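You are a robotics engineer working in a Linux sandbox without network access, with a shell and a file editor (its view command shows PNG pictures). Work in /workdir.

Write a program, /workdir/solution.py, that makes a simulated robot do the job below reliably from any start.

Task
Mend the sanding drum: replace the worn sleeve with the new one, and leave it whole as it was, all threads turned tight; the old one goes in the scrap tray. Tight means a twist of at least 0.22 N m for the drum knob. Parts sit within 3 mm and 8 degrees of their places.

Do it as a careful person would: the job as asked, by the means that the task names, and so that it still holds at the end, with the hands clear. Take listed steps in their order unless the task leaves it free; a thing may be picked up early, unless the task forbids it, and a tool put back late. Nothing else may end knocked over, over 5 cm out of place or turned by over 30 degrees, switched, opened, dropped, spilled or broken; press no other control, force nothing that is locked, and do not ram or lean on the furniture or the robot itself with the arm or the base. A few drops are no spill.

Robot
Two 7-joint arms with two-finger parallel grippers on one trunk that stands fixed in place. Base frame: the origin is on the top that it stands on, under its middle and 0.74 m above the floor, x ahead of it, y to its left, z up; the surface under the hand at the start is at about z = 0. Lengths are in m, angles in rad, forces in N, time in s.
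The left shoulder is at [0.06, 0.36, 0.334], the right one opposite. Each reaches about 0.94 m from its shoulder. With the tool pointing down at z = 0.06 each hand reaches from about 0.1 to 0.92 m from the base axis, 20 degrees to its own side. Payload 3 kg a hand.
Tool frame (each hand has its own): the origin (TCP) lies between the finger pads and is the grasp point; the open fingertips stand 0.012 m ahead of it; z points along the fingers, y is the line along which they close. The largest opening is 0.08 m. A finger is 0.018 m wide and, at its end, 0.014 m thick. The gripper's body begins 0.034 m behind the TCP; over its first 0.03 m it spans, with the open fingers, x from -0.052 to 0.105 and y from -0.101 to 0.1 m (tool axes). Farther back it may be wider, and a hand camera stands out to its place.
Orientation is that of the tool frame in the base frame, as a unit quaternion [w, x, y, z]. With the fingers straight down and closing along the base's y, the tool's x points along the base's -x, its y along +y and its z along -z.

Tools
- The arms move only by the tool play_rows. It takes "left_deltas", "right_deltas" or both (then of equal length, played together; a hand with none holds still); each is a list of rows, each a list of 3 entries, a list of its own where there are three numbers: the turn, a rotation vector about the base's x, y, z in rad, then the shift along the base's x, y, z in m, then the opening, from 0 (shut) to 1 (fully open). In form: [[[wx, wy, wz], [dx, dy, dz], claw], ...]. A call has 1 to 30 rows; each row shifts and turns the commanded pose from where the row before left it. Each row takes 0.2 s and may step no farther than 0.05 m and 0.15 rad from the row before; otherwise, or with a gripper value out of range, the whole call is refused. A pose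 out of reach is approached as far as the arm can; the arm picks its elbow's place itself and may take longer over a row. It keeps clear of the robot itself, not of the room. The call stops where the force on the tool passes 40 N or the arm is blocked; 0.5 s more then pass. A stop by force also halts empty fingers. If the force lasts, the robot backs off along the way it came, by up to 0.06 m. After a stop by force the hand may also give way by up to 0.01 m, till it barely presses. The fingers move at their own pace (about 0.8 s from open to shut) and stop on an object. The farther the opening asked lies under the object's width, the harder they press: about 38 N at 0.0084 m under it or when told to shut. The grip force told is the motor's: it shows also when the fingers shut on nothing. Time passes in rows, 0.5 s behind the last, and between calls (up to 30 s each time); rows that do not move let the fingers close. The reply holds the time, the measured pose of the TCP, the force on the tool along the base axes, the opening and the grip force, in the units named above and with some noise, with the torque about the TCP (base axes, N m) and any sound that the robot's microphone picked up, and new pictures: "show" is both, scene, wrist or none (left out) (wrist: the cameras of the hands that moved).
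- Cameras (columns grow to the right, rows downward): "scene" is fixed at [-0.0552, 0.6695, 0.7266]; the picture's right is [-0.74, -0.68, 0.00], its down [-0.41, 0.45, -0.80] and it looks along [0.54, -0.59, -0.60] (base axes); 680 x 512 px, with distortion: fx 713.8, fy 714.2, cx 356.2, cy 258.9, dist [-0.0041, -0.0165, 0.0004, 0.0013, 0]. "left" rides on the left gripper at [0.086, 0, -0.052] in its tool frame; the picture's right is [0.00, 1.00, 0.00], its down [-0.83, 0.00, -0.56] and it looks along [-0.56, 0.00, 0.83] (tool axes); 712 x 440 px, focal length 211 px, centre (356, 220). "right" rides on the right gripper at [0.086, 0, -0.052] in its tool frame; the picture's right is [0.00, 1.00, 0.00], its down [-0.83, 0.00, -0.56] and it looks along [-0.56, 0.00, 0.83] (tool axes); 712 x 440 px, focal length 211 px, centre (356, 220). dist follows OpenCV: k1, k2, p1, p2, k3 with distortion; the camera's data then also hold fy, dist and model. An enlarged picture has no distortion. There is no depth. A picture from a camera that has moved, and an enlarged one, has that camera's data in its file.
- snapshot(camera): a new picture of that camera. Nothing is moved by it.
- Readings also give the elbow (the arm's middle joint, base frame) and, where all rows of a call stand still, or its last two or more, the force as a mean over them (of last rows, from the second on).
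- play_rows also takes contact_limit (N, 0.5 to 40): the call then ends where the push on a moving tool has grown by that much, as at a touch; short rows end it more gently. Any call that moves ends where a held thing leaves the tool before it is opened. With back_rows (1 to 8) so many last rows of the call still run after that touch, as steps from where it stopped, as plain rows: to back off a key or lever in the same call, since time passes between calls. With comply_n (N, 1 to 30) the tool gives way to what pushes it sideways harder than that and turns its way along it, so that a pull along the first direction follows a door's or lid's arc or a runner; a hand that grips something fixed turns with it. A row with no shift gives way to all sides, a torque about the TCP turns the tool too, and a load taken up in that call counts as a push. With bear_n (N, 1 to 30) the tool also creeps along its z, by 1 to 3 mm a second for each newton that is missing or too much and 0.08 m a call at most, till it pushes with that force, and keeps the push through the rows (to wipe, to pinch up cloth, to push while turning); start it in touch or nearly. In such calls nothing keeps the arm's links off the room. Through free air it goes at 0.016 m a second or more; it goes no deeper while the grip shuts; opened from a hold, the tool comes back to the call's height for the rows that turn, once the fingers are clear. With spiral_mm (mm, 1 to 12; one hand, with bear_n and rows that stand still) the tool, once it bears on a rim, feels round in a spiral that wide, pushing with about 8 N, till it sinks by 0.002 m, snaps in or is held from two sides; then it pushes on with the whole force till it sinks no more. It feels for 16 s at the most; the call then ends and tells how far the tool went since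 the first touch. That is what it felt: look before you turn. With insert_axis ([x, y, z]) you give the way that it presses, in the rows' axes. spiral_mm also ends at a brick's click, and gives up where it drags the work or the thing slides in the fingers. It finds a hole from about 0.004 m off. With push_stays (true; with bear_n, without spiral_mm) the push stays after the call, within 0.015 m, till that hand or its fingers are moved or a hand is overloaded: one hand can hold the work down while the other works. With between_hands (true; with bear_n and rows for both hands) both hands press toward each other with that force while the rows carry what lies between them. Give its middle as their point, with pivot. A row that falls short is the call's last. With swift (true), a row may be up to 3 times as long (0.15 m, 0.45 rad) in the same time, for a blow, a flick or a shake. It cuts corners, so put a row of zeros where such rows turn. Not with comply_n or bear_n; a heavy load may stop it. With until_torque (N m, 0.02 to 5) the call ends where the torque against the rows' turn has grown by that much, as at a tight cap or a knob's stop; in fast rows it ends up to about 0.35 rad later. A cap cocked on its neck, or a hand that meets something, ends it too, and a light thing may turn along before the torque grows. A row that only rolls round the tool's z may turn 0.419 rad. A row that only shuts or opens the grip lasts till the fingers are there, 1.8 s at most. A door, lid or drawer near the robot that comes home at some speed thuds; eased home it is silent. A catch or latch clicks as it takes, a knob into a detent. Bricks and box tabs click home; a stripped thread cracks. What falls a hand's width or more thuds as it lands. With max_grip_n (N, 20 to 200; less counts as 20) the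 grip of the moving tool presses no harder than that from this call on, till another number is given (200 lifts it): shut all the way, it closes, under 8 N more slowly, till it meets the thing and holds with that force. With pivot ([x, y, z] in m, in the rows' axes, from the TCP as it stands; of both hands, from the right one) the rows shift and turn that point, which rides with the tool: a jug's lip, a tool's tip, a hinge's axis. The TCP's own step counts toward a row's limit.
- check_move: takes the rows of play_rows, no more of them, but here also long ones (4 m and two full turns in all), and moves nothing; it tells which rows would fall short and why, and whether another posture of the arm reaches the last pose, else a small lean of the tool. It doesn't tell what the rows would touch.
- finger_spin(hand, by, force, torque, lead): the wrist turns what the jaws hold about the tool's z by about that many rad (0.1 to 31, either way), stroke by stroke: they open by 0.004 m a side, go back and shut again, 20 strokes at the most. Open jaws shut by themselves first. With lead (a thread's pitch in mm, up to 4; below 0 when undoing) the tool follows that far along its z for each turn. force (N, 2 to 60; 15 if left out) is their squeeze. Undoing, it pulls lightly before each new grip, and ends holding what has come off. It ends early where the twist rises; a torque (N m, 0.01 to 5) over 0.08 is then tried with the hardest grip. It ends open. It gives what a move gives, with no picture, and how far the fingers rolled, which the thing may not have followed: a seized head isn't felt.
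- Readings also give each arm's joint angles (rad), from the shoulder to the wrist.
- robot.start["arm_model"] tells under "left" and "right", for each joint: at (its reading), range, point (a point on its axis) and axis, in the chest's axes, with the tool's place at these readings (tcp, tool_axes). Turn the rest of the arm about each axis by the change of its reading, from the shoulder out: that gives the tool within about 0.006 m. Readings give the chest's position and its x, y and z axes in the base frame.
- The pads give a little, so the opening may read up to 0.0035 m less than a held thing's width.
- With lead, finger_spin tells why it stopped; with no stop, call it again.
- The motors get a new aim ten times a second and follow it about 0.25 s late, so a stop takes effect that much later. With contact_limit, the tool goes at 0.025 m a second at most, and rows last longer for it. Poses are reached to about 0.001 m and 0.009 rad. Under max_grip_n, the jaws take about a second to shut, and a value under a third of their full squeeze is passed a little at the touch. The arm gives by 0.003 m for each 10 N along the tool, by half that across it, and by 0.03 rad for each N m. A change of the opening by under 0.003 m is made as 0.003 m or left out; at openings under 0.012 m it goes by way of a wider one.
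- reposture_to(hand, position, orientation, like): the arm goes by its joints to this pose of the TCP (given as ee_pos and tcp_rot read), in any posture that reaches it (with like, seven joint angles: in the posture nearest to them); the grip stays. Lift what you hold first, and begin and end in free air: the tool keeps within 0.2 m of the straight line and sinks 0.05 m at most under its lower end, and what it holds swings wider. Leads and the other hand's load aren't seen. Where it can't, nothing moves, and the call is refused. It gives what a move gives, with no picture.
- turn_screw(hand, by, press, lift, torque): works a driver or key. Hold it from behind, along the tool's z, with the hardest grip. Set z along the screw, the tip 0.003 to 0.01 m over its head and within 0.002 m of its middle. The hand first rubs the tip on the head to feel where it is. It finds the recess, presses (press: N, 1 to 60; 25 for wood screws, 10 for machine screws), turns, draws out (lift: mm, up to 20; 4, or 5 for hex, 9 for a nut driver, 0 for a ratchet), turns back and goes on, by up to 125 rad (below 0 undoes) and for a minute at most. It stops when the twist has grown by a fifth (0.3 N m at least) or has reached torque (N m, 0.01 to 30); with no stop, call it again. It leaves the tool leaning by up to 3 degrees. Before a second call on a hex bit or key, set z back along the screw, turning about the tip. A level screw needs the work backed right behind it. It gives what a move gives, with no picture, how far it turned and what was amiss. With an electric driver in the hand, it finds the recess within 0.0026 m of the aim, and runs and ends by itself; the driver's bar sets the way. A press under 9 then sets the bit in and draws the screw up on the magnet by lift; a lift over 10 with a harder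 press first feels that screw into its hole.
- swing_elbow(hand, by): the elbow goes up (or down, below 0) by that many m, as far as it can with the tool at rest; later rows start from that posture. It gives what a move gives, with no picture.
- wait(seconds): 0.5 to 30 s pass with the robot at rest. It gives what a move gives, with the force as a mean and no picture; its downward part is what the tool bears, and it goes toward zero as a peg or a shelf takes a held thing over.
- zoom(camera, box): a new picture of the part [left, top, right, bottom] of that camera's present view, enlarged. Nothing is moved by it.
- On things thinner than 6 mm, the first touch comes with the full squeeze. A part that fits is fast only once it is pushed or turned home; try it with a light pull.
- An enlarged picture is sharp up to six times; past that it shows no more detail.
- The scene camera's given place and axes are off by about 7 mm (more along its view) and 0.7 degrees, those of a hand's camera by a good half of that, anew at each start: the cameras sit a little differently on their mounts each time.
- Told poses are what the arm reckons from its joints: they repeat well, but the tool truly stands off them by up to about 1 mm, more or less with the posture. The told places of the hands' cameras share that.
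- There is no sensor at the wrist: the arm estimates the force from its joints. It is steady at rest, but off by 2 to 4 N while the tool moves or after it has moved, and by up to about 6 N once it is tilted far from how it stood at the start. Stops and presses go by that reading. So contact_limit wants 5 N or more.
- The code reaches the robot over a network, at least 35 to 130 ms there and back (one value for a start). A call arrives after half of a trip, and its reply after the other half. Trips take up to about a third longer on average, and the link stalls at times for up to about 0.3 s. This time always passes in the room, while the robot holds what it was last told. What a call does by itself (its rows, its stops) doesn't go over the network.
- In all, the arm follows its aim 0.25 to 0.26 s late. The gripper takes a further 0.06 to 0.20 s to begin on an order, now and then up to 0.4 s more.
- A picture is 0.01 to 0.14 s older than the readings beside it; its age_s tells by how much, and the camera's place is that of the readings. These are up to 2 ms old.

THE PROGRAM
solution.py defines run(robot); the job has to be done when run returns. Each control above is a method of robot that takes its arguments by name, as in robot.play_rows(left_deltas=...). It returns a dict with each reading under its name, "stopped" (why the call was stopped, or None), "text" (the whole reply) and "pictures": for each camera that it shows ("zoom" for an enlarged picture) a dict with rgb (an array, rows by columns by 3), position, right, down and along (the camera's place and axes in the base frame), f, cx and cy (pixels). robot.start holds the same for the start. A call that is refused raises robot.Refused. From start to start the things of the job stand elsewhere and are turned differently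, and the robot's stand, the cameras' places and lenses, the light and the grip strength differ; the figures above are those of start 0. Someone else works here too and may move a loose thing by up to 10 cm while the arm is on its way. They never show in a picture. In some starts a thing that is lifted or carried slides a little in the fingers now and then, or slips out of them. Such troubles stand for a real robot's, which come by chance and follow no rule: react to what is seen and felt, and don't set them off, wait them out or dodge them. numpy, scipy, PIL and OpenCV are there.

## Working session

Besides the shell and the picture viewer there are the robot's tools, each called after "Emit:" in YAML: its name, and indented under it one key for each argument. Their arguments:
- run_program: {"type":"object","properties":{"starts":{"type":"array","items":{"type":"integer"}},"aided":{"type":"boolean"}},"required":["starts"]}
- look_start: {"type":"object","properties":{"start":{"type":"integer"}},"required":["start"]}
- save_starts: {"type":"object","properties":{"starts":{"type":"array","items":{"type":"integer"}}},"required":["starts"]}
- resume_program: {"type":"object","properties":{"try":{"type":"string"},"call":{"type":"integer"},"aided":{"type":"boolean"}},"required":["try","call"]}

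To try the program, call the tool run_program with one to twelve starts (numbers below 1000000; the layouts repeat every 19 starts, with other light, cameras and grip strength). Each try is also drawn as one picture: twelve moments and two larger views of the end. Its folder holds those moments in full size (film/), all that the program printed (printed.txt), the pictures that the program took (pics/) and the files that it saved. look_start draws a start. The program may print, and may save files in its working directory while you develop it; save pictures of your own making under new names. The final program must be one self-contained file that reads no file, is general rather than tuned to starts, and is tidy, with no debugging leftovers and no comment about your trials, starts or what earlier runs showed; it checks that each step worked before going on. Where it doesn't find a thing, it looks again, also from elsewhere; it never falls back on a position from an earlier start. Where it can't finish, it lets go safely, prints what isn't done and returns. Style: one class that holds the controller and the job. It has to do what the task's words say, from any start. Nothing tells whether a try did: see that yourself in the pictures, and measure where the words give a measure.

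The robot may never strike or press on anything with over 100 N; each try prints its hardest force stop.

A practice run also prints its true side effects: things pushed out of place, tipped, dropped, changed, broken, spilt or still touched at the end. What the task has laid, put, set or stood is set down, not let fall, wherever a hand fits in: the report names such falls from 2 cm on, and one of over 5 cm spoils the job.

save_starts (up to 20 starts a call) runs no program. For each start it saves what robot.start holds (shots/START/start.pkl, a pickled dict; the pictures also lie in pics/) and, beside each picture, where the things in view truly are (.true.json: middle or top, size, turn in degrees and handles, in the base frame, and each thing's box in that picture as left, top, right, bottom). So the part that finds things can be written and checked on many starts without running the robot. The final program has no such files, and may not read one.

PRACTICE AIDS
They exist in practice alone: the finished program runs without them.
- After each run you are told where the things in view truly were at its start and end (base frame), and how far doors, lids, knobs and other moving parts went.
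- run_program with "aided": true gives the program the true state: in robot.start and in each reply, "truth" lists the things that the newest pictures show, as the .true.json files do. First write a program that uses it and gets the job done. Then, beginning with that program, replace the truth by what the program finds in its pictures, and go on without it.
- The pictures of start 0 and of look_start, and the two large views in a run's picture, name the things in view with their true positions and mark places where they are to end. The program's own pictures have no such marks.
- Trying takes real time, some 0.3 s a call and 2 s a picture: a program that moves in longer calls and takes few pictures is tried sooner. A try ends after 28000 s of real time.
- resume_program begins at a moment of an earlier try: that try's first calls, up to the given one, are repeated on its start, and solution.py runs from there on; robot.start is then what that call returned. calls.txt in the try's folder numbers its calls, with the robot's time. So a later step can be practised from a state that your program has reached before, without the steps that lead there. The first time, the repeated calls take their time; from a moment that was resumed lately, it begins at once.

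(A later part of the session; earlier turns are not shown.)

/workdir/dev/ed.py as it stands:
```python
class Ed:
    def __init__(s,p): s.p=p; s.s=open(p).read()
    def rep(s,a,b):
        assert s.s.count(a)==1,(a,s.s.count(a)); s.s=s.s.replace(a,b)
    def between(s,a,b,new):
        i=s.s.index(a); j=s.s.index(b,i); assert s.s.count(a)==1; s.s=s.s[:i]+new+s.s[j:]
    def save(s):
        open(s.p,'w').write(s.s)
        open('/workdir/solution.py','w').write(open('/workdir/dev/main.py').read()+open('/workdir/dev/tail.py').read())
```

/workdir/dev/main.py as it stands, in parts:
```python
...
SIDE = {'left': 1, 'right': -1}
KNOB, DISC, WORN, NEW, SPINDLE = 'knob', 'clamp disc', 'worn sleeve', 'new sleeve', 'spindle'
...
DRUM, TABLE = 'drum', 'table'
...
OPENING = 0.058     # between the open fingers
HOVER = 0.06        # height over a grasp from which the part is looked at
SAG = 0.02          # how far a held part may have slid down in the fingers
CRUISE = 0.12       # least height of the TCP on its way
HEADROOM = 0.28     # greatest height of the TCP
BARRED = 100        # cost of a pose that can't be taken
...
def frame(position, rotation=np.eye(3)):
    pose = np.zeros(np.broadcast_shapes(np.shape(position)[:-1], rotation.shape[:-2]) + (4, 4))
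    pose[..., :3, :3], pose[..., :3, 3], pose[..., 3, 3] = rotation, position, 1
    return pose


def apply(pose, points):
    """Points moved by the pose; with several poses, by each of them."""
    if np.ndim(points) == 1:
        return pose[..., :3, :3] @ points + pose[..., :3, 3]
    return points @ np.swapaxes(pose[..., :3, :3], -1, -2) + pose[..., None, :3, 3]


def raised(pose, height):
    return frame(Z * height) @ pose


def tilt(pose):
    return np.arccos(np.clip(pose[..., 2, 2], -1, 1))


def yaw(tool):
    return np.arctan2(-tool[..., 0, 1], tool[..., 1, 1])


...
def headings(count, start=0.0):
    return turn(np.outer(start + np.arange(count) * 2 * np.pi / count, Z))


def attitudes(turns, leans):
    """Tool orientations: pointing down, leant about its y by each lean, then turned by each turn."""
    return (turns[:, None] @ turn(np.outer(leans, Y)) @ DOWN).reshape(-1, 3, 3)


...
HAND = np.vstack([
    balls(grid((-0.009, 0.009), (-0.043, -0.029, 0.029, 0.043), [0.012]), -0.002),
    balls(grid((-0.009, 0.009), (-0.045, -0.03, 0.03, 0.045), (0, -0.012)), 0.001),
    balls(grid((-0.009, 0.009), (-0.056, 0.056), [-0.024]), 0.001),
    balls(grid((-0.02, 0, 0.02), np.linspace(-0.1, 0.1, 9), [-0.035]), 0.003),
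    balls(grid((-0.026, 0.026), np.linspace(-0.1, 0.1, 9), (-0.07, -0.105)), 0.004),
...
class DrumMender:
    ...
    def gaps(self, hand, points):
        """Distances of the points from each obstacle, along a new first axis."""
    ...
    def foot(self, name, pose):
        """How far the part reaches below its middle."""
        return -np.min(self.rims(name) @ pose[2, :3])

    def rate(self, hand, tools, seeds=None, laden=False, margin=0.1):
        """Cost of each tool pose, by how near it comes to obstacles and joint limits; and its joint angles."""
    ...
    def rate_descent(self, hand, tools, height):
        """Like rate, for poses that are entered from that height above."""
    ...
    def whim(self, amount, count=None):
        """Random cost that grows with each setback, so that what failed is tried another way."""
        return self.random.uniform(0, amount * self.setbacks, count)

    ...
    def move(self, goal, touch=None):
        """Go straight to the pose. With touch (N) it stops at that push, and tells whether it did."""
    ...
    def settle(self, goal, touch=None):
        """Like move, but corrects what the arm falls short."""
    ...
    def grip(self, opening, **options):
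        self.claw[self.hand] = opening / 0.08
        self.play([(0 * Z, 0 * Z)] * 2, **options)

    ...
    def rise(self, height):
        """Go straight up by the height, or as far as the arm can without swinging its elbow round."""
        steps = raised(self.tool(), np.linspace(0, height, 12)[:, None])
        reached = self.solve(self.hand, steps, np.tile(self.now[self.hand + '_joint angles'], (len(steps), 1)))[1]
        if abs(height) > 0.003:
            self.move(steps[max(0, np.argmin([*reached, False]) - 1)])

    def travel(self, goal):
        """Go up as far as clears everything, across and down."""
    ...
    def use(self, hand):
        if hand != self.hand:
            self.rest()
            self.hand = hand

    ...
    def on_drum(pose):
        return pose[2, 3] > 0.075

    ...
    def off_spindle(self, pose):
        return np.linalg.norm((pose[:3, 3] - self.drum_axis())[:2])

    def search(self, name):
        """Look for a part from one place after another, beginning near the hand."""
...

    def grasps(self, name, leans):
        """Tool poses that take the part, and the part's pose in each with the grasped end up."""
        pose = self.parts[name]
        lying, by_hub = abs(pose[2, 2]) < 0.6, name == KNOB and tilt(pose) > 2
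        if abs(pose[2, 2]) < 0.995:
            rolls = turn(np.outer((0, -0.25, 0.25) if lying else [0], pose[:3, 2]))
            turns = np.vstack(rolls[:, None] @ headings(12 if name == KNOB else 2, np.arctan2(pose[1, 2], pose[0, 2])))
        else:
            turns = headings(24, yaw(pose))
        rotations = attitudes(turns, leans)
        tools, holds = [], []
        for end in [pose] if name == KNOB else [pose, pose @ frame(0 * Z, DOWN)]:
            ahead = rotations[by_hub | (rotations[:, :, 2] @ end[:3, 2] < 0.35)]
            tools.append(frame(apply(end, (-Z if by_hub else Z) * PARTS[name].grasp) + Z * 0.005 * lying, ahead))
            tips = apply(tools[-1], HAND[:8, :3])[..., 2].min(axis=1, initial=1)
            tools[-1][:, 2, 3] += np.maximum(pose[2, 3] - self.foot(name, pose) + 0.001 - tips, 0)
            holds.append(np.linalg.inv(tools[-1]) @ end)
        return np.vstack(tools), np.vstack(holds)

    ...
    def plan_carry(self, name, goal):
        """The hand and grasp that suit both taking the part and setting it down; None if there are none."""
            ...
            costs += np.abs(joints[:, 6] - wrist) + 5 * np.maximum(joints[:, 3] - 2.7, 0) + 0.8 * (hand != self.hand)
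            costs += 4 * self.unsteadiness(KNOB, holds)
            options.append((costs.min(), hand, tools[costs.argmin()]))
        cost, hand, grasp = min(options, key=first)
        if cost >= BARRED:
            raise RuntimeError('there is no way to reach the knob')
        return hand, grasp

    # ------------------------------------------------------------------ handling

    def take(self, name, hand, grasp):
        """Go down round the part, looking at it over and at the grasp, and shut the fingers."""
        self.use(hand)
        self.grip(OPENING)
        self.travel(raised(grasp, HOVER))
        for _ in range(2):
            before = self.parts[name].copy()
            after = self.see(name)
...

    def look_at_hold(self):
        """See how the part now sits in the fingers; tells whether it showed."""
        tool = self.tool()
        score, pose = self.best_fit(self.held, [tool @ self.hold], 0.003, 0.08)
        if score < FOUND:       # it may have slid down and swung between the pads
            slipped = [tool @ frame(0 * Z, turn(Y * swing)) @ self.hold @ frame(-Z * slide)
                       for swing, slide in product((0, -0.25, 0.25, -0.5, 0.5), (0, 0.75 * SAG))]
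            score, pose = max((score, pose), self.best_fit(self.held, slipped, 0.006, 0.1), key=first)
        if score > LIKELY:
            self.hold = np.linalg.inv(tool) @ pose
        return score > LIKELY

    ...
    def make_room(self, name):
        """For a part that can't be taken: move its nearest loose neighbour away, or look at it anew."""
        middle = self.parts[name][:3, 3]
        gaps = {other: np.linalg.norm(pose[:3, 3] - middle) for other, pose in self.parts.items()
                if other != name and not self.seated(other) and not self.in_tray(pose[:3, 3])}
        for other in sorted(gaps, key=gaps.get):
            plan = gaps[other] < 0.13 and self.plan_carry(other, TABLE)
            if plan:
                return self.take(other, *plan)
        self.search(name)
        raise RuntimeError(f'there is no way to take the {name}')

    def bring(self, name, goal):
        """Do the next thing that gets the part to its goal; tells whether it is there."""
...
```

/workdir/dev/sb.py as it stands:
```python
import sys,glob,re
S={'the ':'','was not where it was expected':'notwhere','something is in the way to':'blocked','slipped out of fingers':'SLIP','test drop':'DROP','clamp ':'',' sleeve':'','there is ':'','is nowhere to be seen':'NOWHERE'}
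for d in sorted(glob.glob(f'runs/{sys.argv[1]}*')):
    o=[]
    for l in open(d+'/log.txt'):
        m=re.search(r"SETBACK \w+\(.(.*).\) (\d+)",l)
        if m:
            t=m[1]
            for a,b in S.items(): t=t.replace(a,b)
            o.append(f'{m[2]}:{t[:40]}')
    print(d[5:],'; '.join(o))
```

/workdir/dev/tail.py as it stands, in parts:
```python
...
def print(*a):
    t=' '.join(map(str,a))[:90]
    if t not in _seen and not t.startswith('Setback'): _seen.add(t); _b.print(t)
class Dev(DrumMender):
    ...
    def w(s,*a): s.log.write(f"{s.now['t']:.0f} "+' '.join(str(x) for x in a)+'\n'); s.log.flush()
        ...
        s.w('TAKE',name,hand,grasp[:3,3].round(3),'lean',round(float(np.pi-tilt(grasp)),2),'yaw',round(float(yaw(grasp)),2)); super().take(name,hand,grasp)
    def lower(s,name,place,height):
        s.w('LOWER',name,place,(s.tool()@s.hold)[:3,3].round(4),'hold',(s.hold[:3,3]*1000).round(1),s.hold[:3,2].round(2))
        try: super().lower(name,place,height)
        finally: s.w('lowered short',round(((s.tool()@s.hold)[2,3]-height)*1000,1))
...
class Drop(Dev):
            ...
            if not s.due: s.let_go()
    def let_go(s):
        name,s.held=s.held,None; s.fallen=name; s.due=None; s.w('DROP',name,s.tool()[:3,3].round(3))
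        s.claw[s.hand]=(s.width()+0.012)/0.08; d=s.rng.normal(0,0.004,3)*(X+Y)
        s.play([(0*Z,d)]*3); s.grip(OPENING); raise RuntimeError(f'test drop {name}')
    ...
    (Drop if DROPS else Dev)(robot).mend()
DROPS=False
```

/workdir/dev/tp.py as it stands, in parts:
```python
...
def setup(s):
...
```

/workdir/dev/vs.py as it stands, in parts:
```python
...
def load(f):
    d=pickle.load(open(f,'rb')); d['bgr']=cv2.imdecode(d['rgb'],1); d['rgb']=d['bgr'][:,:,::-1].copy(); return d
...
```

View /tmp/m.png

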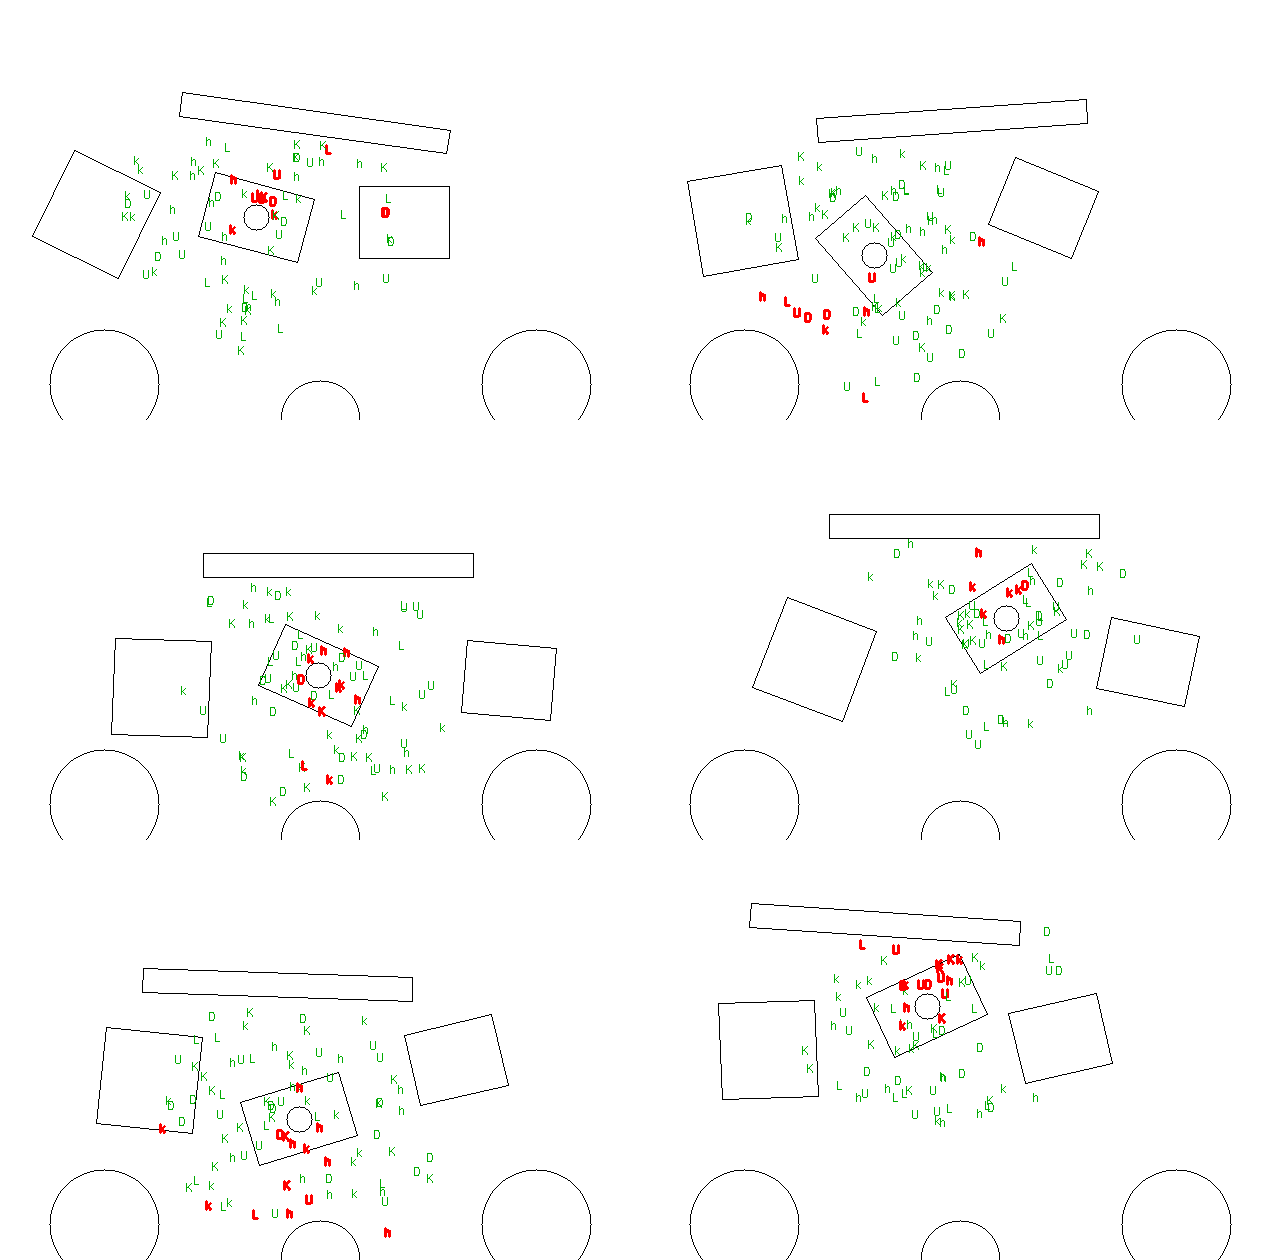

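```bash
tail -1 /tmp/bash_jobs.1000/b20efd4dbadc/stdout; cd /workdir; python3 -c "
import cv2; im=cv2.imread('/tmp/m.png'); cv2.imwrite('/tmp/m2.png',cv2.resize(im,None,fx=0.8,fy=0.8,interpolation=cv2.INTER_AREA))"
```

```text
496 [(('D', ''), 68), (('D', 'grasp'), 5), (('K', ''), 94), (('K', 'grasp'), 1), (('L', ''), 61), (('L', 'grasp'), 6), (('U', ''), 84), (('U', 'grasp'), 3), (('h', ''), 71), (('h', 'grasp'), 11), (('k', ''), 82), (('k', 'grasp'), 10)]
```

View /tmp/m2.png

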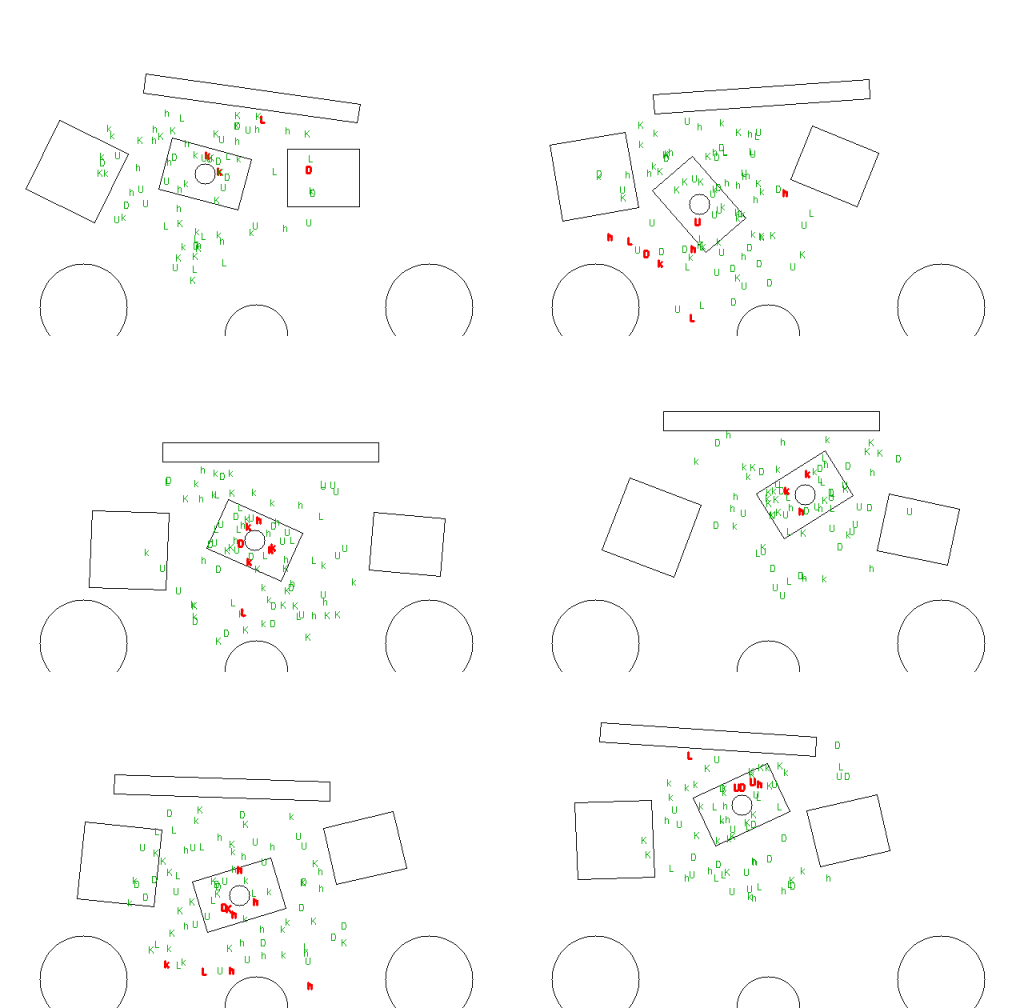

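```bash
cd /workdir && cat > /tmp/e.py <<'EOF'
import sys; sys.path.insert(0,'dev')
from ed import Ed
e=Ed('dev/main.py')
e.rep("""            tips = apply(tools[-1], HAND[:8, :3])[..., 2].min(axis=1, initial=1)
            tools[-1][:, 2, 3] += np.maximum(pose[2, 3] - self.foot(name, pose) + 0.001 - tips, 0)
""","""            tools[-1][:, 2, 3] += np.maximum(0.001 - self.tip_heights(name, tools[-1]), 0)
""")
e.rep("""    def grasps(self, name, leans):
""","""    def tip_heights(self, name, tools):
        \"\"\"How high the fingertips stand over what the part lies on.\"\"\"
        pose = self.parts[name]
        return apply(tools, HAND[:8, :3])[..., 2].min(axis=1, initial=1) - pose[2, 3] + self.foot(name, pose)

    def grasps(self, name, leans):
""")
e.rep("""    # ------------------------------------------------------------------ handling
""","""    def plan_nudge(self, name):
        \"\"\"The hand, start pose and stroke with which one open finger pushes the part toward more room.\"\"\"
        pose = self.parts[name]
        middle, rims = pose[:3, 3], apply(pose, self.rims(name))
        rotations = attitudes(headings(12, self.whim(0.2)), np.arange(-0.8, 0.81, 0.2))
        least, plan = BARRED, None
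        for hand, way, side in product(SIDE, headings(12, self.whim(0.2))[:, 0], (-1, 1)):
            behind = middle + way * (np.min((rims - middle) @ way) - 0.016)
            tools = frame(behind - rotations @ [0, side * 0.036, 0.012], rotations)
            tools[:, 2, 3] += 0.002 - self.tip_heights(name, tools)
            costs = self.rate_descent(hand, tools, CRUISE)[0]
            del self.parts[name]
            for share in (0.3, 0.65, 1):
                costs += self.rate(hand, frame(way * share * NUDGE) @ tools)[0] / 3
                costs += BARRED * (self.gaps(hand, rims + way * share * NUDGE + Z * 0.004).min() < 0)
            costs -= 100 * min(self.gaps(hand, middle + way * NUDGE + Z * 0.06).min(), 0.12) - 12
            self.parts[name] = pose
            if costs.min() < least:
                least, plan = costs.min(), (hand, tools[costs.argmin()], way * NUDGE)
        return plan

    # ------------------------------------------------------------------ handling
""".replace("/ 3\n","\n"))
e.rep("CRUISE = 0.12 ","NUDGE = 0.06        # length of a push with the fingertip\nCRUISE = 0.12 ")
e.rep("""    def look_at_hold(self):
""","""    def nudge(self, hand, start, stroke):
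        \"\"\"Go down behind a part, push lightly and go up again.\"\"\"
        self.use(hand)
        self.grip(OPENING)
        self.travel(raised(start, HOVER))
        if not self.settle(start, touch=7):
            self.move(frame(stroke) @ start, touch=6)
        self.rise(HOVER)

    def look_at_hold(self):
""")
e.rep("""        \"\"\"For a part that can't be taken: move its nearest loose neighbour away, or look at it anew.\"\"\"
""","""        \"\"\"For a part that can't be taken: move its nearest loose neighbour away, or nudge it and look anew.\"\"\"
""")
e.rep("""                return self.take(other, *plan)
        self.search(name)
""","""                return self.take(other, *plan)
        if not self.on_drum(self.parts[name]) and (plan := self.plan_nudge(name)):
            self.nudge(*plan)
        self.search(name)
""")
e.save()
EOF
python3 /tmp/e.py; cat > dev/tn.py <<'EOF'
import sys,os; os.environ['OMP_NUM_THREADS']='1'; os.environ['OPENBLAS_NUM_THREADS']='1'; sys.path.insert(0,'dev'); from tg2 import *
def job2(r):
    s,i,P,why=r; m=setup(s)
    for n in (KNOB,NEW): del m.parts[n]
    name,lie=kinds[i%6]
    if name!=KNOB: del m.parts[DISC]
    if name==NEW: del m.parts[WORN]
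    m.parts[name]=P; t0=time.time(); plan=m.plan_nudge(name); dt=time.time()-t0
    o=f"{s} {'KkUhDL'[i%6]} off {m.off_spindle(P):.3f} {P[:2,3].round(2)} {dt:.0f}s "
    if plan is None: return o+'NONE'
    h,T,st=plan; m.parts[name]=frame(st*0.85)@P
    return o+f"{h[0]} lean {np.pi-tilt(T):.1f} -> off {m.off_spindle(m.parts[name]):.3f} "+('ok' if m.plan_carry(name,DRUM) else 'still')
if __name__=='__main__':
    res=[r for r in pickle.load(open('/tmp/tg2.pkl','rb')) if r[3]]
    with Pool(2) as p:
        for l in p.map(job2,res): print(l)
EOF
python3 dev/tn.py
```

```text
0 L off 0.165 [ 0.45 -0.01] 7s l lean 0.4 -> off 0.132 still
0 k off 0.030 [0.34 0.08] 6s NONE
0 k off 0.039 [0.38 0.1 ] 5s NONE
0 D off 0.215 [ 0.35 -0.11] 6s r lean 0.2 -> off 0.266 ok
4 L off 0.238 [0.04 0.16] 6s NONE
4 U off 0.037 [0.24 0.15] 7s NONE
4 h off 0.181 [ 0.3  -0.04] 9s l lean 0.6 -> off 0.144 ok
4 L off 0.163 [0.2  0.29] 4s l lean 0.8 -> off 0.142 still
4 D off 0.152 [0.17 0.25] 4s NONE
4 k off 0.147 [0.15 0.22] 4s NONE
4 h off 0.094 [0.18 0.16] 4s r lean 0.2 -> off 0.088 ok
4 h off 0.199 [0.21 0.33] 4s l lean 0.8 -> off 0.171 still
7 k off 0.046 [0.23 0.01] 5s l lean 0.4 -> off 0.037 ok
7 D off 0.031 [0.27 0.03] 5s r lean 0.8 -> off 0.051 ok
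7 k off 0.032 [0.3  0.02] 5s l lean 0.6 -> off 0.062 ok
7 k off 0.041 [ 0.26 -0.04] 6s l lean 0.8 -> off 0.060 ok
7 k off 0.039 [ 0.25 -0.03] 6s l lean 0.8 -> off 0.079 ok
7 h off 0.043 [ 0.32 -0.01] 5s l lean 0.6 -> off 0.076 ok
7 L off 0.152 [0.12 0.03] 4s r lean 0.6 -> off 0.152 ok
11 k off 0.044 [ 0.41 -0.08] 5s NONE
11 k off 0.039 [ 0.38 -0.04] 7s r lean 0.8 -> off 0.071 ok
11 h off 0.036 [ 0.33 -0.07] 6s l lean 0.8 -> off 0.068 ok
12 D off 0.041 [0.21 0.07] 5s NONE
12 h off 0.038 [0.22 0.  ] 5s l lean 0.8 -> off 0.074 ok
12 L off 0.175 [0.08 0.11] 5s NONE
12 K off 0.036 [0.21 0.06] 5s NONE
12 h off 0.240 [ 0.05 -0.11] 5s l lean 0.8 -> off 0.291 still
12 h off 0.042 [0.19 0.05] 7s NONE
12 k off 0.208 [0.09 0.19] 5s r lean 0.6 -> off 0.226 still
12 h off 0.158 [0.08 0.05] 6s NONE
12 h off 0.052 [0.29 0.03] 9s r lean 0.8 -> off 0.073 ok
18 h off 0.057 [0.47 0.02] 5s l lean 0.4 -> off 0.046 still
18 U off 0.039 [0.46 0.07] 6s NONE
18 D off 0.035 [0.46 0.05] 5s NONE
18 U off 0.052 [0.47 0.03] 6s NONE
18 L off 0.148 [0.53 0.16] 5s r lean 0.6 -> off 0.116 still
```

```bash
cd /workdir && cat > /tmp/e.py <<'EOF'
import sys; sys.path.insert(0,'dev')
s=open('dev/tail.py').read()
s=s.replace("    def let_go(s):","""    def plan_carry(s,name,goal):
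        if getattr(s,'fallen',None)==name and not s.on_drum(s.parts[name]):
            s.fallen=None
            if s.rng.random()<0.4: s.w('FORCED'); s.forced=name; return None
        if getattr(s,'forced',None) and name!=s.forced: return None
        s.forced=None
        return super().plan_carry(name,goal)
    def let_go(s):""")
s=s.replace("    def lower(s,name,place,height):","""    def nudge(s,hand,start,stroke):
        s.w('NUDGE',hand,start[:3,3].round(3),'lean',round(float(np.pi-tilt(start)),2),stroke.round(3)); super().nudge(hand,start,stroke)
    def lower(s,name,place,height):""")
s=s.replace("DROPS=False","DROPS=True")
open('dev/tail.py','w').write(s)
from ed import Ed
e=Ed('dev/main.py')
e.rep("turns = headings(24, yaw(pose))","turns = headings(24, yaw(pose) + (name != KNOB) * self.whim(0.1))")
e.save()
EOF
python3 /tmp/e.py; tail -2 solution.py
```

```text
    (Drop if DROPS else Dev)(robot).mend()
DROPS=True
```

Emit:
run_program:
  starts: [3211,3213,3215,3218,3222,3223,3226,3229]
  aided: true

```text
start 3211: the program ran to its end; ended at 999 s after 449 calls; force stops 0; side effects: none; picture: runs/048_start3211/film.png
truly, at the start (base frame, m): sanding drum middle [0.337, 0.106, 0.075], turned -105.0 degrees; new sleeve middle [0.43, 0.374, 0.047], turned -113.0 degrees; clamp disc middle [0.337, 0.106, 0.132], turned -105.0 degrees; drum knob middle [0.337, 0.106, 0.154], turned -105.0 degrees; worn sleeve middle [0.337, 0.106, 0.09], turned -105.0 degrees; scrap tray top [0.329, -0.14, 0.004], turned 90.0 degrees; spares board middle [0.343, 0.373, 0.012], turned -116.0 degrees; leaflet middle [0.571, -0.002, 0.133], turned -98.0 degrees; scrap tray middle [0.329, -0.14, 0.018], turned -90.0 degrees
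truly, at the end (base frame, m): sanding drum middle [0.332, 0.103, 0.075], turned -105.0 degrees; new sleeve middle [0.332, 0.103, 0.09], turned -159.0 degrees; clamp disc middle [0.331, 0.103, 0.132], turned -130.0 degrees; drum knob middle [0.332, 0.103, 0.154], turned -3.0 degrees; worn sleeve middle [0.333, -0.14, 0.042], turned 102.0 degrees; scrap tray top [0.329, -0.14, 0.004], turned 90.0 degrees; spares board middle [0.343, 0.373, 0.012], turned -116.0 degrees
The drum is mended.

start 3213: the program ran to its end; ended at 1129 s after 565 calls; force stops 0; side effects: none; picture: runs/048_start3213/film.png
truly, at the start (base frame, m): sanding drum middle [0.261, -0.011, 0.075], turned -113.0 degrees; new sleeve middle [0.427, 0.171, 0.021], turned -87.0 degrees; clamp disc middle [0.261, -0.011, 0.132], turned -113.0 degrees; drum knob middle [0.261, -0.011, 0.154], turned -113.0 degrees; worn sleeve middle [0.261, -0.011, 0.09], turned -113.0 degrees; scrap tray top [0.319, -0.254, 0.004], turned 97.0 degrees; leaflet middle [0.551, -0.088, 0.133], turned -88.0 degrees; scrap tray middle [0.319, -0.254, 0.018], turned -83.0 degrees; spares board middle [0.276, 0.224, 0.012], turned -83.0 degrees
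truly, at the end (base frame, m): sanding drum middle [0.258, -0.015, 0.075], turned -97.0 degrees; new sleeve middle [0.257, -0.015, 0.09], turned 148.0 degrees; clamp disc middle [0.258, -0.015, 0.132], turned 101.0 degrees; drum knob middle [0.258, -0.015, 0.154], turned -32.0 degrees; worn sleeve middle [0.32, -0.256, 0.042], turned -24.0 degrees; scrap tray top [0.319, -0.255, 0.004], turned 97.0 degrees
The drum is mended.

start 3215: the program ran to its end; ended at 911 s after 440 calls; force stops 0; side effects: none; picture: runs/048_start3215/film.png
truly, at the start (base frame, m): sanding drum middle [0.274, 0.143, 0.075], turned -139.0 degrees; new sleeve middle [0.366, 0.205, 0.021], turned 34.0 degrees; clamp disc middle [0.274, 0.143, 0.132], turned -139.0 degrees; drum knob middle [0.274, 0.143, 0.154], turned -139.0 degrees; worn sleeve middle [0.274, 0.143, 0.09], turned -139.0 degrees; scrap tray top [0.353, -0.139, 0.004], turned 68.0 degrees; leaflet middle [0.575, 0.018, 0.133], turned -86.0 degrees; scrap tray middle [0.353, -0.139, 0.018], turned -112.0 degrees; spares board middle [0.332, 0.362, 0.012], turned -80.0 degrees
truly, at the end (base frame, m): sanding drum middle [0.272, 0.141, 0.075], turned -139.0 degrees; new sleeve middle [0.272, 0.141, 0.09], turned -47.0 degrees; clamp disc middle [0.272, 0.141, 0.132], turned 81.0 degrees; drum knob middle [0.272, 0.141, 0.154], turned 139.0 degrees; worn sleeve middle [0.353, -0.14, 0.042], turned -169.0 degrees; scrap tray top [0.353, -0.139, 0.004], turned 68.0 degrees; spares board middle [0.332, 0.362, 0.012], turned -80.0 degrees
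The drum is mended.

start 3218: the program ran to its end; ended at 1143 s after 515 calls; force stops 0; side effects: none; picture: runs/048_start3218/film.png
truly, at the start (base frame, m): sanding drum middle [0.274, 0.002, 0.075], turned -114.0 degrees; new sleeve middle [0.314, 0.285, 0.047], turned -149.0 degrees; clamp disc middle [0.274, 0.002, 0.132], turned -114.0 degrees; drum knob middle [0.274, 0.002, 0.154], turned -114.0 degrees; worn sleeve middle [0.274, 0.002, 0.09], turned -114.0 degrees; scrap tray top [0.266, -0.315, 0.004], turned 85.0 degrees; leaflet middle [0.535, -0.031, 0.133], turned -90.0 degrees; scrap tray middle [0.266, -0.315, 0.018], turned -95.0 degrees; spares board middle [0.253, 0.264, 0.012], turned -92.0 degrees
truly, at the end (base frame, m): sanding drum middle [0.274, 0.0, 0.075], turned -114.0 degrees; new sleeve middle [0.273, 0.0, 0.09], turned -33.0 degrees; clamp disc middle [0.274, 0.0, 0.132], turned -143.0 degrees; drum knob middle [0.274, 0.0, 0.154], turned -103.0 degrees; worn sleeve middle [0.265, -0.316, 0.025], turned -90.0 degrees; scrap tray top [0.266, -0.316, 0.004], turned 85.0 degrees; scrap tray middle [0.266, -0.316, 0.018], turned -95.0 degrees
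The drum is mended.

start 3222: the program ran to its end; ended at 983 s after 534 calls; force stops 0; side effects: none; picture: runs/048_start3222/film.png
truly, at the start (base frame, m): sanding drum middle [0.369, -0.077, 0.075], turned -58.0 degrees; new sleeve middle [0.366, 0.093, 0.021], turned -157.0 degrees; clamp disc middle [0.369, -0.077, 0.132], turned -58.0 degrees; drum knob middle [0.369, -0.077, 0.154], turned -58.0 degrees; worn sleeve middle [0.369, -0.077, 0.09], turned -58.0 degrees; scrap tray top [0.296, -0.313, 0.004], turned 78.0 degrees; spares board middle [0.301, 0.242, 0.012], turned -111.0 degrees; leaflet middle [0.6, -0.007, 0.133], turned -90.0 degrees; scrap tray middle [0.296, -0.313, 0.018], turned -102.0 degrees
truly, at the end (base frame, m): sanding drum middle [0.369, -0.077, 0.075], turned -58.0 degrees; new sleeve middle [0.369, -0.077, 0.09], turned 133.0 degrees; clamp disc middle [0.37, -0.077, 0.132], turned -104.0 degrees; drum knob middle [0.057, -0.145, 0.019], turned 16.0 degrees; worn sleeve middle [0.296, -0.312, 0.042], turned -48.0 degrees; scrap tray top [0.296, -0.313, 0.004], turned 78.0 degrees; scrap tray middle [0.296, -0.313, 0.018], turned -102.0 degrees
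Not done: screw the knob tight; check the scrap tray

start 3223: the program ran to its end; ended at 1177 s after 560 calls; force stops 0; side effects: none; picture: runs/048_start3223/film.png
truly, at the start (base frame, m): sanding drum middle [0.235, 0.035, 0.075], turned -73.0 degrees; new sleeve middle [0.341, 0.09, 0.021], turned -127.0 degrees; clamp disc middle [0.235, 0.035, 0.132], turned -73.0 degrees; drum knob middle [0.235, 0.035, 0.154], turned -73.0 degrees; worn sleeve middle [0.235, 0.035, 0.09], turned -73.0 degrees; scrap tray top [0.333, -0.227, 0.004], turned 103.0 degrees; leaflet middle [0.535, 0.068, 0.133], turned -92.0 degrees; spares board middle [0.299, 0.284, 0.012], turned -96.0 degrees; scrap tray middle [0.333, -0.227, 0.018], turned -77.0 degrees
truly, at the end (base frame, m): sanding drum middle [0.234, 0.035, 0.075], turned -73.0 degrees; new sleeve middle [0.234, 0.034, 0.09], turned -12.0 degrees; clamp disc middle [0.234, 0.035, 0.132], turned -10.0 degrees; drum knob middle [0.234, 0.035, 0.154], turned 28.0 degrees; worn sleeve middle [0.333, -0.227, 0.042], turned 159.0 degrees; scrap tray top [0.333, -0.227, 0.004], turned 103.0 degrees; spares board middle [0.299, 0.284, 0.012], turned -96.0 degrees
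The drum is mended.

start 3226: the program ran to its end; ended at 995 s after 453 calls; force stops 0; side effects: none; picture: runs/048_start3226/film.png
truly, at the start (base frame, m): sanding drum middle [0.33, 0.008, 0.075], turned -121.0 degrees; new sleeve middle [0.319, 0.213, 0.047], turned 20.0 degrees; clamp disc middle [0.33, 0.008, 0.132], turned -121.0 degrees; drum knob middle [0.33, 0.008, 0.154], turned -121.0 degrees; worn sleeve middle [0.33, 0.008, 0.09], turned -121.0 degrees; scrap tray top [0.331, -0.22, 0.004], turned 76.0 degrees; scrap tray middle [0.331, -0.22, 0.018], turned -104.0 degrees; leaflet middle [0.58, 0.082, 0.133], turned -88.0 degrees; spares board middle [0.312, 0.268, 0.012], turned -91.0 degrees
truly, at the end (base frame, m): sanding drum middle [0.329, 0.006, 0.075], turned -121.0 degrees; new sleeve middle [0.329, 0.006, 0.09], turned 65.0 degrees; drum knob middle [0.329, 0.006, 0.154], turned 129.0 degrees; worn sleeve middle [0.331, -0.22, 0.042], turned -54.0 degrees; scrap tray top [0.332, -0.221, 0.004], turned 76.0 degrees
The drum is mended.

start 3229: the program ran to its end; ended at 962 s after 455 calls; force stops 0; side effects: none; picture: runs/048_start3229/film.png
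truly, at the start (base frame, m): sanding drum middle [0.423, 0.055, 0.075], turned -65.0 degrees; new sleeve middle [0.359, 0.174, 0.021], turned -176.0 degrees; clamp disc middle [0.423, 0.055, 0.132], turned -65.0 degrees; drum knob middle [0.423, 0.055, 0.154], turned -65.0 degrees; worn sleeve middle [0.423, 0.055, 0.09], turned -65.0 degrees; scrap tray top [0.369, -0.168, 0.004], turned 103.0 degrees; spares board middle [0.35, 0.319, 0.012], turned -88.0 degrees; leaflet middle [0.636, 0.119, 0.133], turned -94.0 degrees; scrap tray middle [0.369, -0.168, 0.018], turned -77.0 degrees
truly, at the end (base frame, m): sanding drum middle [0.421, 0.051, 0.075], turned -66.0 degrees; worn sleeve middle [0.368, -0.168, 0.042], turned 42.0 degrees; scrap tray top [0.37, -0.168, 0.004], turned 103.0 degrees; spares board middle [0.35, 0.319, 0.012], turned -88.0 degrees
The drum is mended.
```

```bash
cd /workdir && python3 dev/sb.py 048 | cut -c1-330; grep -h -A12 "NUDGE" runs/048*/log.txt | grep "NUDGE\|contact_limit': 6" | cut -c1-150 | head -30; echo; grep -n "DROP\|SETBACK\|TAKE\|sight.*knob\|thud" runs/048_start3222/log.txt | cut -c1-150 | sed -n '/TAKE knob/,$p' | tail -n +18 | grep -A16 "DROP knob" | tail -24
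```

```text
048_start3211 0:DROP knob; 1:DROP disc; 2:DROP worn; 3:disc SLIP; 4:knob SLIP
048_start3213 0:knob SLIP; 1:knob SLIP; 2:DROP disc; 3:DROP disc; 4:DROP worn; 5:new SLIP; 6:DROP knob; 7:DROP knob; 8:no way to take knob
048_start3215 0:DROP new; 1:DROP disc
048_start3218 0:DROP knob; 1:DROP worn; 2:no way to take worn; 3:DROP new; 4:DROP knob; 5:no way to take knob; 6:knob notwhere
048_start3222 0:knob went out of sight; 1:knob went out of sight; 2:DROP knob; 3:DROP disc; 4:DROP worn; 5:DROP new; 6:DROP knob; 7:DROP knob; 8:no way to take knob; 9:hand did not get where it was sent; 10:hand did not get where it was sent; 11:hand did not get where it was sent; 12:hand did not get where it was sent; 13:hand d
048_start3223 0:DROP knob; 1:new SLIP; 2:DROP new; 3:new SLIP; 4:disc notwhere; 5:DROP disc; 6:no way to take disc; 7:DROP knob
048_start3226 0:knob SLIP; 1:DROP disc; 2:DROP worn; 3:DROP knob; 4:no way to take knob
048_start3229 0:DROP disc; 1:DROP worn; 2:DROP new; 3:DROP disc
845 NUDGE right [0.405 0.047 0.014] lean 0.0 [-0.018  0.057  0.   ]
869   c play_r r {'contact_limit': 6} [0.3877, 0.1037, 0.0138] w 0.0581 F [-0.1, 1.8, 0.3] q [0.96, 0.63, -0.0, 2.11, 0.0, 0.41, 1.19] 
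440 NUDGE left [ 0.395 -0.251  0.014] lean 0.0 [-0.047  0.037  0.   ]
467   c play_r l {'contact_limit': 6} [0.3487, -0.2141, 0.0136] w 0.0576 F [0.9, -3.0, 1.9] q [1.1, 0.78, 0.0, 1.81, 0.0, 0.56, 1.69] 
773 NUDGE left [ 0.082 -0.062  0.017] lean 0.8 [-0.001 -0.06   0.   ]
798   c play_r l {'contact_limit': 6} [0.0804, -0.1232, 0.0165] w 0.0582 F [-0.6, 1.1, -1.6] q [1.3, 0.66, 0.03, 2.04, 0.71, 1.08, 0.42] 
881 NUDGE left [ 0.161 -0.108  0.018] lean 0.6 [-0.059 -0.012  0.   ]
903   c play_r l {'contact_limit': 6} [0.1029, -0.1202, 0.0185] w 0.0585 F [0.8, -0.8, 0.3] q [1.27, 0.59, 0.08, 2.14, 0.59, 0.87, 0.48] 
798 NUDGE left [ 0.229 -0.106  0.017] lean 0.2 [0.058 0.014 0.   ]
821   c play_r l {'contact_limit': 6} [0.2882, -0.091, 0.0169] w 0.058 F [-0.1, -0.9, -2.4] q [1.08, 0.55, 0.02, 2.2, -0.1, 0.59, -0.17] 
643 NUDGE left [0.469 0.445 0.02 ] lean 0.4 [-0.048  0.036  0.   ]
666   c play_r l {'contact_limit': 6} [0.4207, 0.4794, 0.0198] w 0.0586 F [1.9, 0.0, -1.7] q [-0.17, 0.39, -0.09, 2.52, -0.36, 0.6, -0.31] 

474:794 DROP knob [0.248 0.001 0.08 ]
477:796 SETBACK RuntimeError('test drop knob') 6
482:803 sight 78 knob  12 0.77  ([0.1519, -0.1388, 0.0169], 67.6) d [ 3.6 -2.  -5.6] err [ 0.1  2.2 -0.8] truetilt 68
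485:810 sight 79 knob  1 0.77  ([0.1516, -0.1393, 0.0162], 67.5) d [-0.3 -0.4 -0.6] err [-1.3  0.9 -0.8] truetilt 68
486:810 TAKE knob left [ 0.141 -0.14   0.026] lean 0.2 yaw -3.05
503:835 sight 80 knob  1 0.73  ([0.151, -0.1412, 0.015], 68.9) d [-0.6 -1.9 -1.2] err [-0.8  0.1  1.2] truetilt 68
508:840 sight 81 knob  1 0.74  ([0.1516, -0.1405, 0.0162], 69.8) d [0.6 0.7 0.5] err [-0.4 -0.5 -0.1] truetilt 68
513:844 DROP knob [ 0.141 -0.141  0.123]
514:846   c play_r l  [0.1502, -0.1529, 0.1237] w 0.0503 F [-0.5, -0.3, 0.6] q [1.31, 0.28, 0.05, 2.3, 0.33, 0.61, -1.96] ['heard: thud']
516:847 SETBACK RuntimeError('test drop knob') 7
520:852 sight 82 knob  12 -1.00 FAIL None d None 
527:860 sight 83 knob  2 0.00 FAIL ([0.3417, -0.0785, 0.1557], 5.7) d [-22.3  -2.5   1.2] err [-242.6    5.5 -137.8] truetilt 180
528:860 sight 84 knob  1 0.00 FAIL ([0.347, -0.0808, 0.1725], 4.1) d [-17.   -4.8   4. ] err [-247.1    1.9 -154.7] truetilt 180
533:867 sight 85 knob  12 0.75  ([0.1101, -0.1455, 0.0232], 178.4) d [-3.3 -1.2  0.7] err [ 2.1  0.5 -4.2] truetilt 180
534:867 sight 86 knob  12 0.51 FAIL ([0.0723, -0.7016, 0.0216], 79.4) d [ -8.1 -20.9  -0.9] err [-278.6  482.    -0.9] truetilt 180
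535:867 sight 87 knob  12 0.49 FAIL ([0.0455, -0.6897, 0.0268], 74.6) d [ 3.4 -9.8  4.3] err [-297.4  459.5   -6.1] truetilt 180
539:881 sight 88 knob  1 0.78  ([0.1085, -0.1459, 0.0199], 178.4) d [-1.6 -0.4 -3.4] err [ 0.1  0.2 -1. ] truetilt 180
556:909 sight 89 knob  12 0.79  ([0.0569, -0.1457, 0.0228], 178.7) d [-1.6  0.1  0.3] err [ 1.6  0.3 -3.5] truetilt 180
559:918 sight 90 knob  1 0.77  ([0.0583, -0.1455, 0.0205], 178.2) d [ 1.4  0.2 -2.3] err [ 0.7 -0.  -2. ] truetilt 180
560:918 SETBACK RuntimeError('there is no way to take the knob') 8
561:918 TAKE knob left [ 0.059 -0.145  0.032] lean 1.0 yaw -0.02
565:926 sight 91 knob  1 0.90  ([0.0568, -0.1457, 0.0216], 179.7) d [-1.5 -0.2  1.1] err [ 2.3  0.3 -1.2] truetilt 180
572:932 sight 92 knob  1 0.89  ([0.0569, -0.1454, 0.021], 179.5) d [ 0.1  0.3 -0.6] err [ 1.7  0.6 -1. ] truetilt 180
580:941 SETBACK RuntimeError('the hand did not get where it was sent') 9
```

```bash
cd /workdir && grep -n "sight.*knob\|SETBACK" runs/048_start3222/log.txt | head -14 | cut -c1-170; grep -n "map\|SETBACK\|NUDGE\|finger\|TAKE" runs/048_start3213/log.txt | cut -c1-130 | sed -e 's/, (.scrap.*//' | sed -n 1,60p
```

```text
17:22 sight 1 knob  2 0.81  ([0.3692, -0.0774, 0.1531], 1.2) d [ 5.2 -1.4 -1.4] err [-0.2 -0.4  0.9] truetilt 0
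18:22 sight 2 knob  1 0.80  ([0.3689, -0.0776, 0.1537], 1.0) d [  4.9  -1.6 -14.8] err [ 0.1 -0.6  0.3] truetilt 0
21:28 sight 3 knob  1 0.91  ([0.3686, -0.0763, 0.1539], 0.3) d [-0.6  1.1  0.8] err [ 0.3 -0.7  0.1] truetilt 0
23:30 sight 4 knob  1 0.80  ([0.3691, -0.076, 0.1534], 1.1) d [-0.1  1.4  0.4] err [ 0.8 -0.5  0.6] truetilt 0
26:34 sight 5 knob  1 0.80  ([0.3686, -0.0771, 0.1531], 0.5) d [-0.6  0.3  0. ] err [ 0.2 -0.4  0.9] truetilt 0
28:36 sight 6 knob  1 0.92  ([0.3678, -0.0774, 0.1533], 1.1) d [-1.4  0.   0.3] err [ 0.4 -1.2  0.7] truetilt 0
31:39 sight 7 knob  1 0.83  ([0.37, -0.0777, 0.1527], 0.9) d [ 0.8 -0.3 -0.4] err [-0.7 -1.   1.3] truetilt 0
33:41 sight 8 knob  1 0.82  ([0.3695, -0.0777, 0.1528], 0.6) d [ 0.3 -0.2 -0.3] err [-0.3 -0.8  1.2] truetilt 0
34:41 sight 9 knob  1 0.82  ([0.3693, -0.077, 0.1542], 0.6) d [0.1 0.4 1.2] err [-0.3 -0.1 -0.2] truetilt 0
58:75 sight 10 knob  2 0.78  ([0.3634, -0.0859, 0.1598], 1.1) d [ 3.4 -1.9  5.3] err [ 5.6 -8.9 -5.8] truetilt 0
59:75 sight 11 knob  1 0.77  ([0.3634, -0.0858, 0.1603], 1.2) d [ 3.4 -1.8 -8.2] err [ 5.7 -8.8 -6.3] truetilt 0
61:78 sight 12 knob  1 0.94  ([0.3594, -0.0812, 0.1605], 0.1) d [-4.   4.7  0.8] err [ 5.8 -8.7 -6.5] truetilt 0
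63:81 sight 13 knob  1 0.81  ([0.36, -0.0814, 0.1589], 0.6) d [-3.4  4.5 -0.8] err [ 5.2 -8.5 -5. ] truetilt 0
66:85 sight 14 knob  1 0.84  ([0.3716, -0.0875, 0.1604], 0.8) d [ 8.2 -1.6  0.6] err [ 5.1 -9.6 -6.4] truetilt 0
13:19 map [('leaflet', [0.476, -0.088], 92), ('drum base', [0.256, -0.008], 65)
16:23 map [('drum base', [0.256, -0.008], 70)] missed []
53:69 map [('leaflet', [0.476, -0.1], 92), ('drum base', [0.26, -0.012], 70)
57:74 map [('drum base', [0.26, -0.012], 70)] missed []
80:99 map [('drum base', [0.26, -0.012], 65)
87:109 TAKE knob right [ 0.262 -0.012  0.166] lean 0.0 yaw 0.13
103:193   c finger r {'by': -31} [0.2612, -0.0111, 0.1699] w 0.0554 F [0.3, 1.7, -0.7] q [0.98, -0.13, 0.08, 2.71, 0.02, 0.57, -3.
107:195 TAKE knob right [ 0.261 -0.012  0.169] lean 0.0 yaw 0.11
119:281   c finger r {'by': -31} [0.2612, -0.0122, 0.1724] w 0.0554 F [-0.1, 2.2, -0.5] q [1.01, -0.14, 0.04, 2.72, 0.02, 0.56, -3
123:283 TAKE knob right [ 0.261 -0.012  0.172] lean 0.0 yaw 0.29
149:337   c finger r {'by': -31} [0.261, -0.0134, 0.1791] w 0.0363 F [-0.6, 1.3, -0.8] q [1.18, -0.16, -0.14, 2.71, -0.04, 0.59, -
152:340 SETBACK RuntimeError('the knob slipped out of the fingers') 0
155:348 map [('drum base', [0.256, -0.012], 70)] missed []
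159:349 TAKE knob right [ 0.261 -0.015  0.173] lean 0.0 yaw 0.07
180:371 SETBACK RuntimeError('the knob slipped out of the fingers') 1
182:373 map [('drum base', [0.256, -0.016], 70)] missed []
186:375 TAKE knob right [ 0.261 -0.015  0.173] lean 0.0 yaw 0.48
220:410 TAKE clamp disc left [ 0.261 -0.016  0.141] lean 0.0 yaw -0.09
252:454 SETBACK RuntimeError('test drop clamp disc') 2
254:455 map [('drum base', [0.256, -0.016], 80)] missed []
258:456 TAKE clamp disc left [ 0.261 -0.017  0.145] lean 0.0 yaw -1.67
277:488 SETBACK RuntimeError('test drop clamp disc') 3
279:490 map [('scrap tray', [0.32, -0.26], 95)] missed ['drum base', 'spares board']
287:506 TAKE worn sleeve left [ 0.262 -0.016  0.121] lean 0.0 yaw -0.35
303:527 SETBACK RuntimeError('test drop worn sleeve') 4
305:529 map [('drum base', [0.26, -0.016], 80)] missed []
309:531 TAKE worn sleeve left [ 0.261 -0.017  0.122] lean 0.0 yaw -1.7
324:560 map [('scrap tray', [0.32, -0.256], 95)] missed []
337:569 TAKE new sleeve left [0.397 0.168 0.026] lean 0.7 yaw -3.08
355:594 SETBACK RuntimeError('the new sleeve slipped out of the fingers') 5
362:602 map [('spares board', [0.28, 0.224], 9)] missed ['drum base', 'scrap tray']
367:611 TAKE new sleeve left [0.389 0.166 0.027] lean 0.7 yaw -3.08
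401:650 TAKE new sleeve right [0.451 0.224 0.07 ] lean 0.0 yaw 1.52
440:705 TAKE clamp disc left [ 0.39  -0.105  0.013] lean 0.0 yaw 0.52
482:759 TAKE knob right [0.391 0.045 0.03 ] lean 0.0 yaw -0.41
514:802 SETBACK RuntimeError('test drop knob') 6
518:805 map [('scrap tray', [0.32, -0.24], 95), ('spares board', [0.276, 0.224], 9)] missed ['drum base']
523:813 TAKE knob right [0.392 0.043 0.03 ] lean 0.0 yaw -0.41
541:833 SETBACK RuntimeError('test drop knob') 7
545:837 map [('drum base', [0.264, -0.016], 80), ('spares board', [0.276, 0.224], 9)] missed ['scrap tray']
551:845 NUDGE right [0.405 0.047 0.014] lean 0.0 [-0.018  0.057  0.   ]
561:874 map [('scrap tray', [0.316, -0.236], 100), ('spares board', [0.276, 0.224], 5)] missed ['drum base']
565:880 SETBACK RuntimeError('there is no way to take the knob') 8
566:880 TAKE knob right [0.41  0.175 0.03 ] lean 0.0 yaw 0.24
601:919 TAKE knob right [ 0.258 -0.015  0.173] lean 0.0 yaw -2.61
615:1002   c finger r {'by': 31} [0.2577, -0.0147, 0.1675] w 0.0554 F [1.2, 1.7, -1.3] q [-0.05, -0.32, 1.19, 2.7, 0.51, 0.62, 2.0
619:1004 TAKE knob left [ 0.258 -0.015  0.169] lean 0.0 yaw -0.35
643:1107   c finger l {'by': 31} [0.2577, -0.0148, 0.1651] w 0.0554 F [0.7, 1.2, 0.5] q [0.76, -0.06, 0.33, 2.65, 0.04, 0.56, -1.5
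651:1113 map [('scrap tray', [0.316, -0.256], 95)] missed []
```

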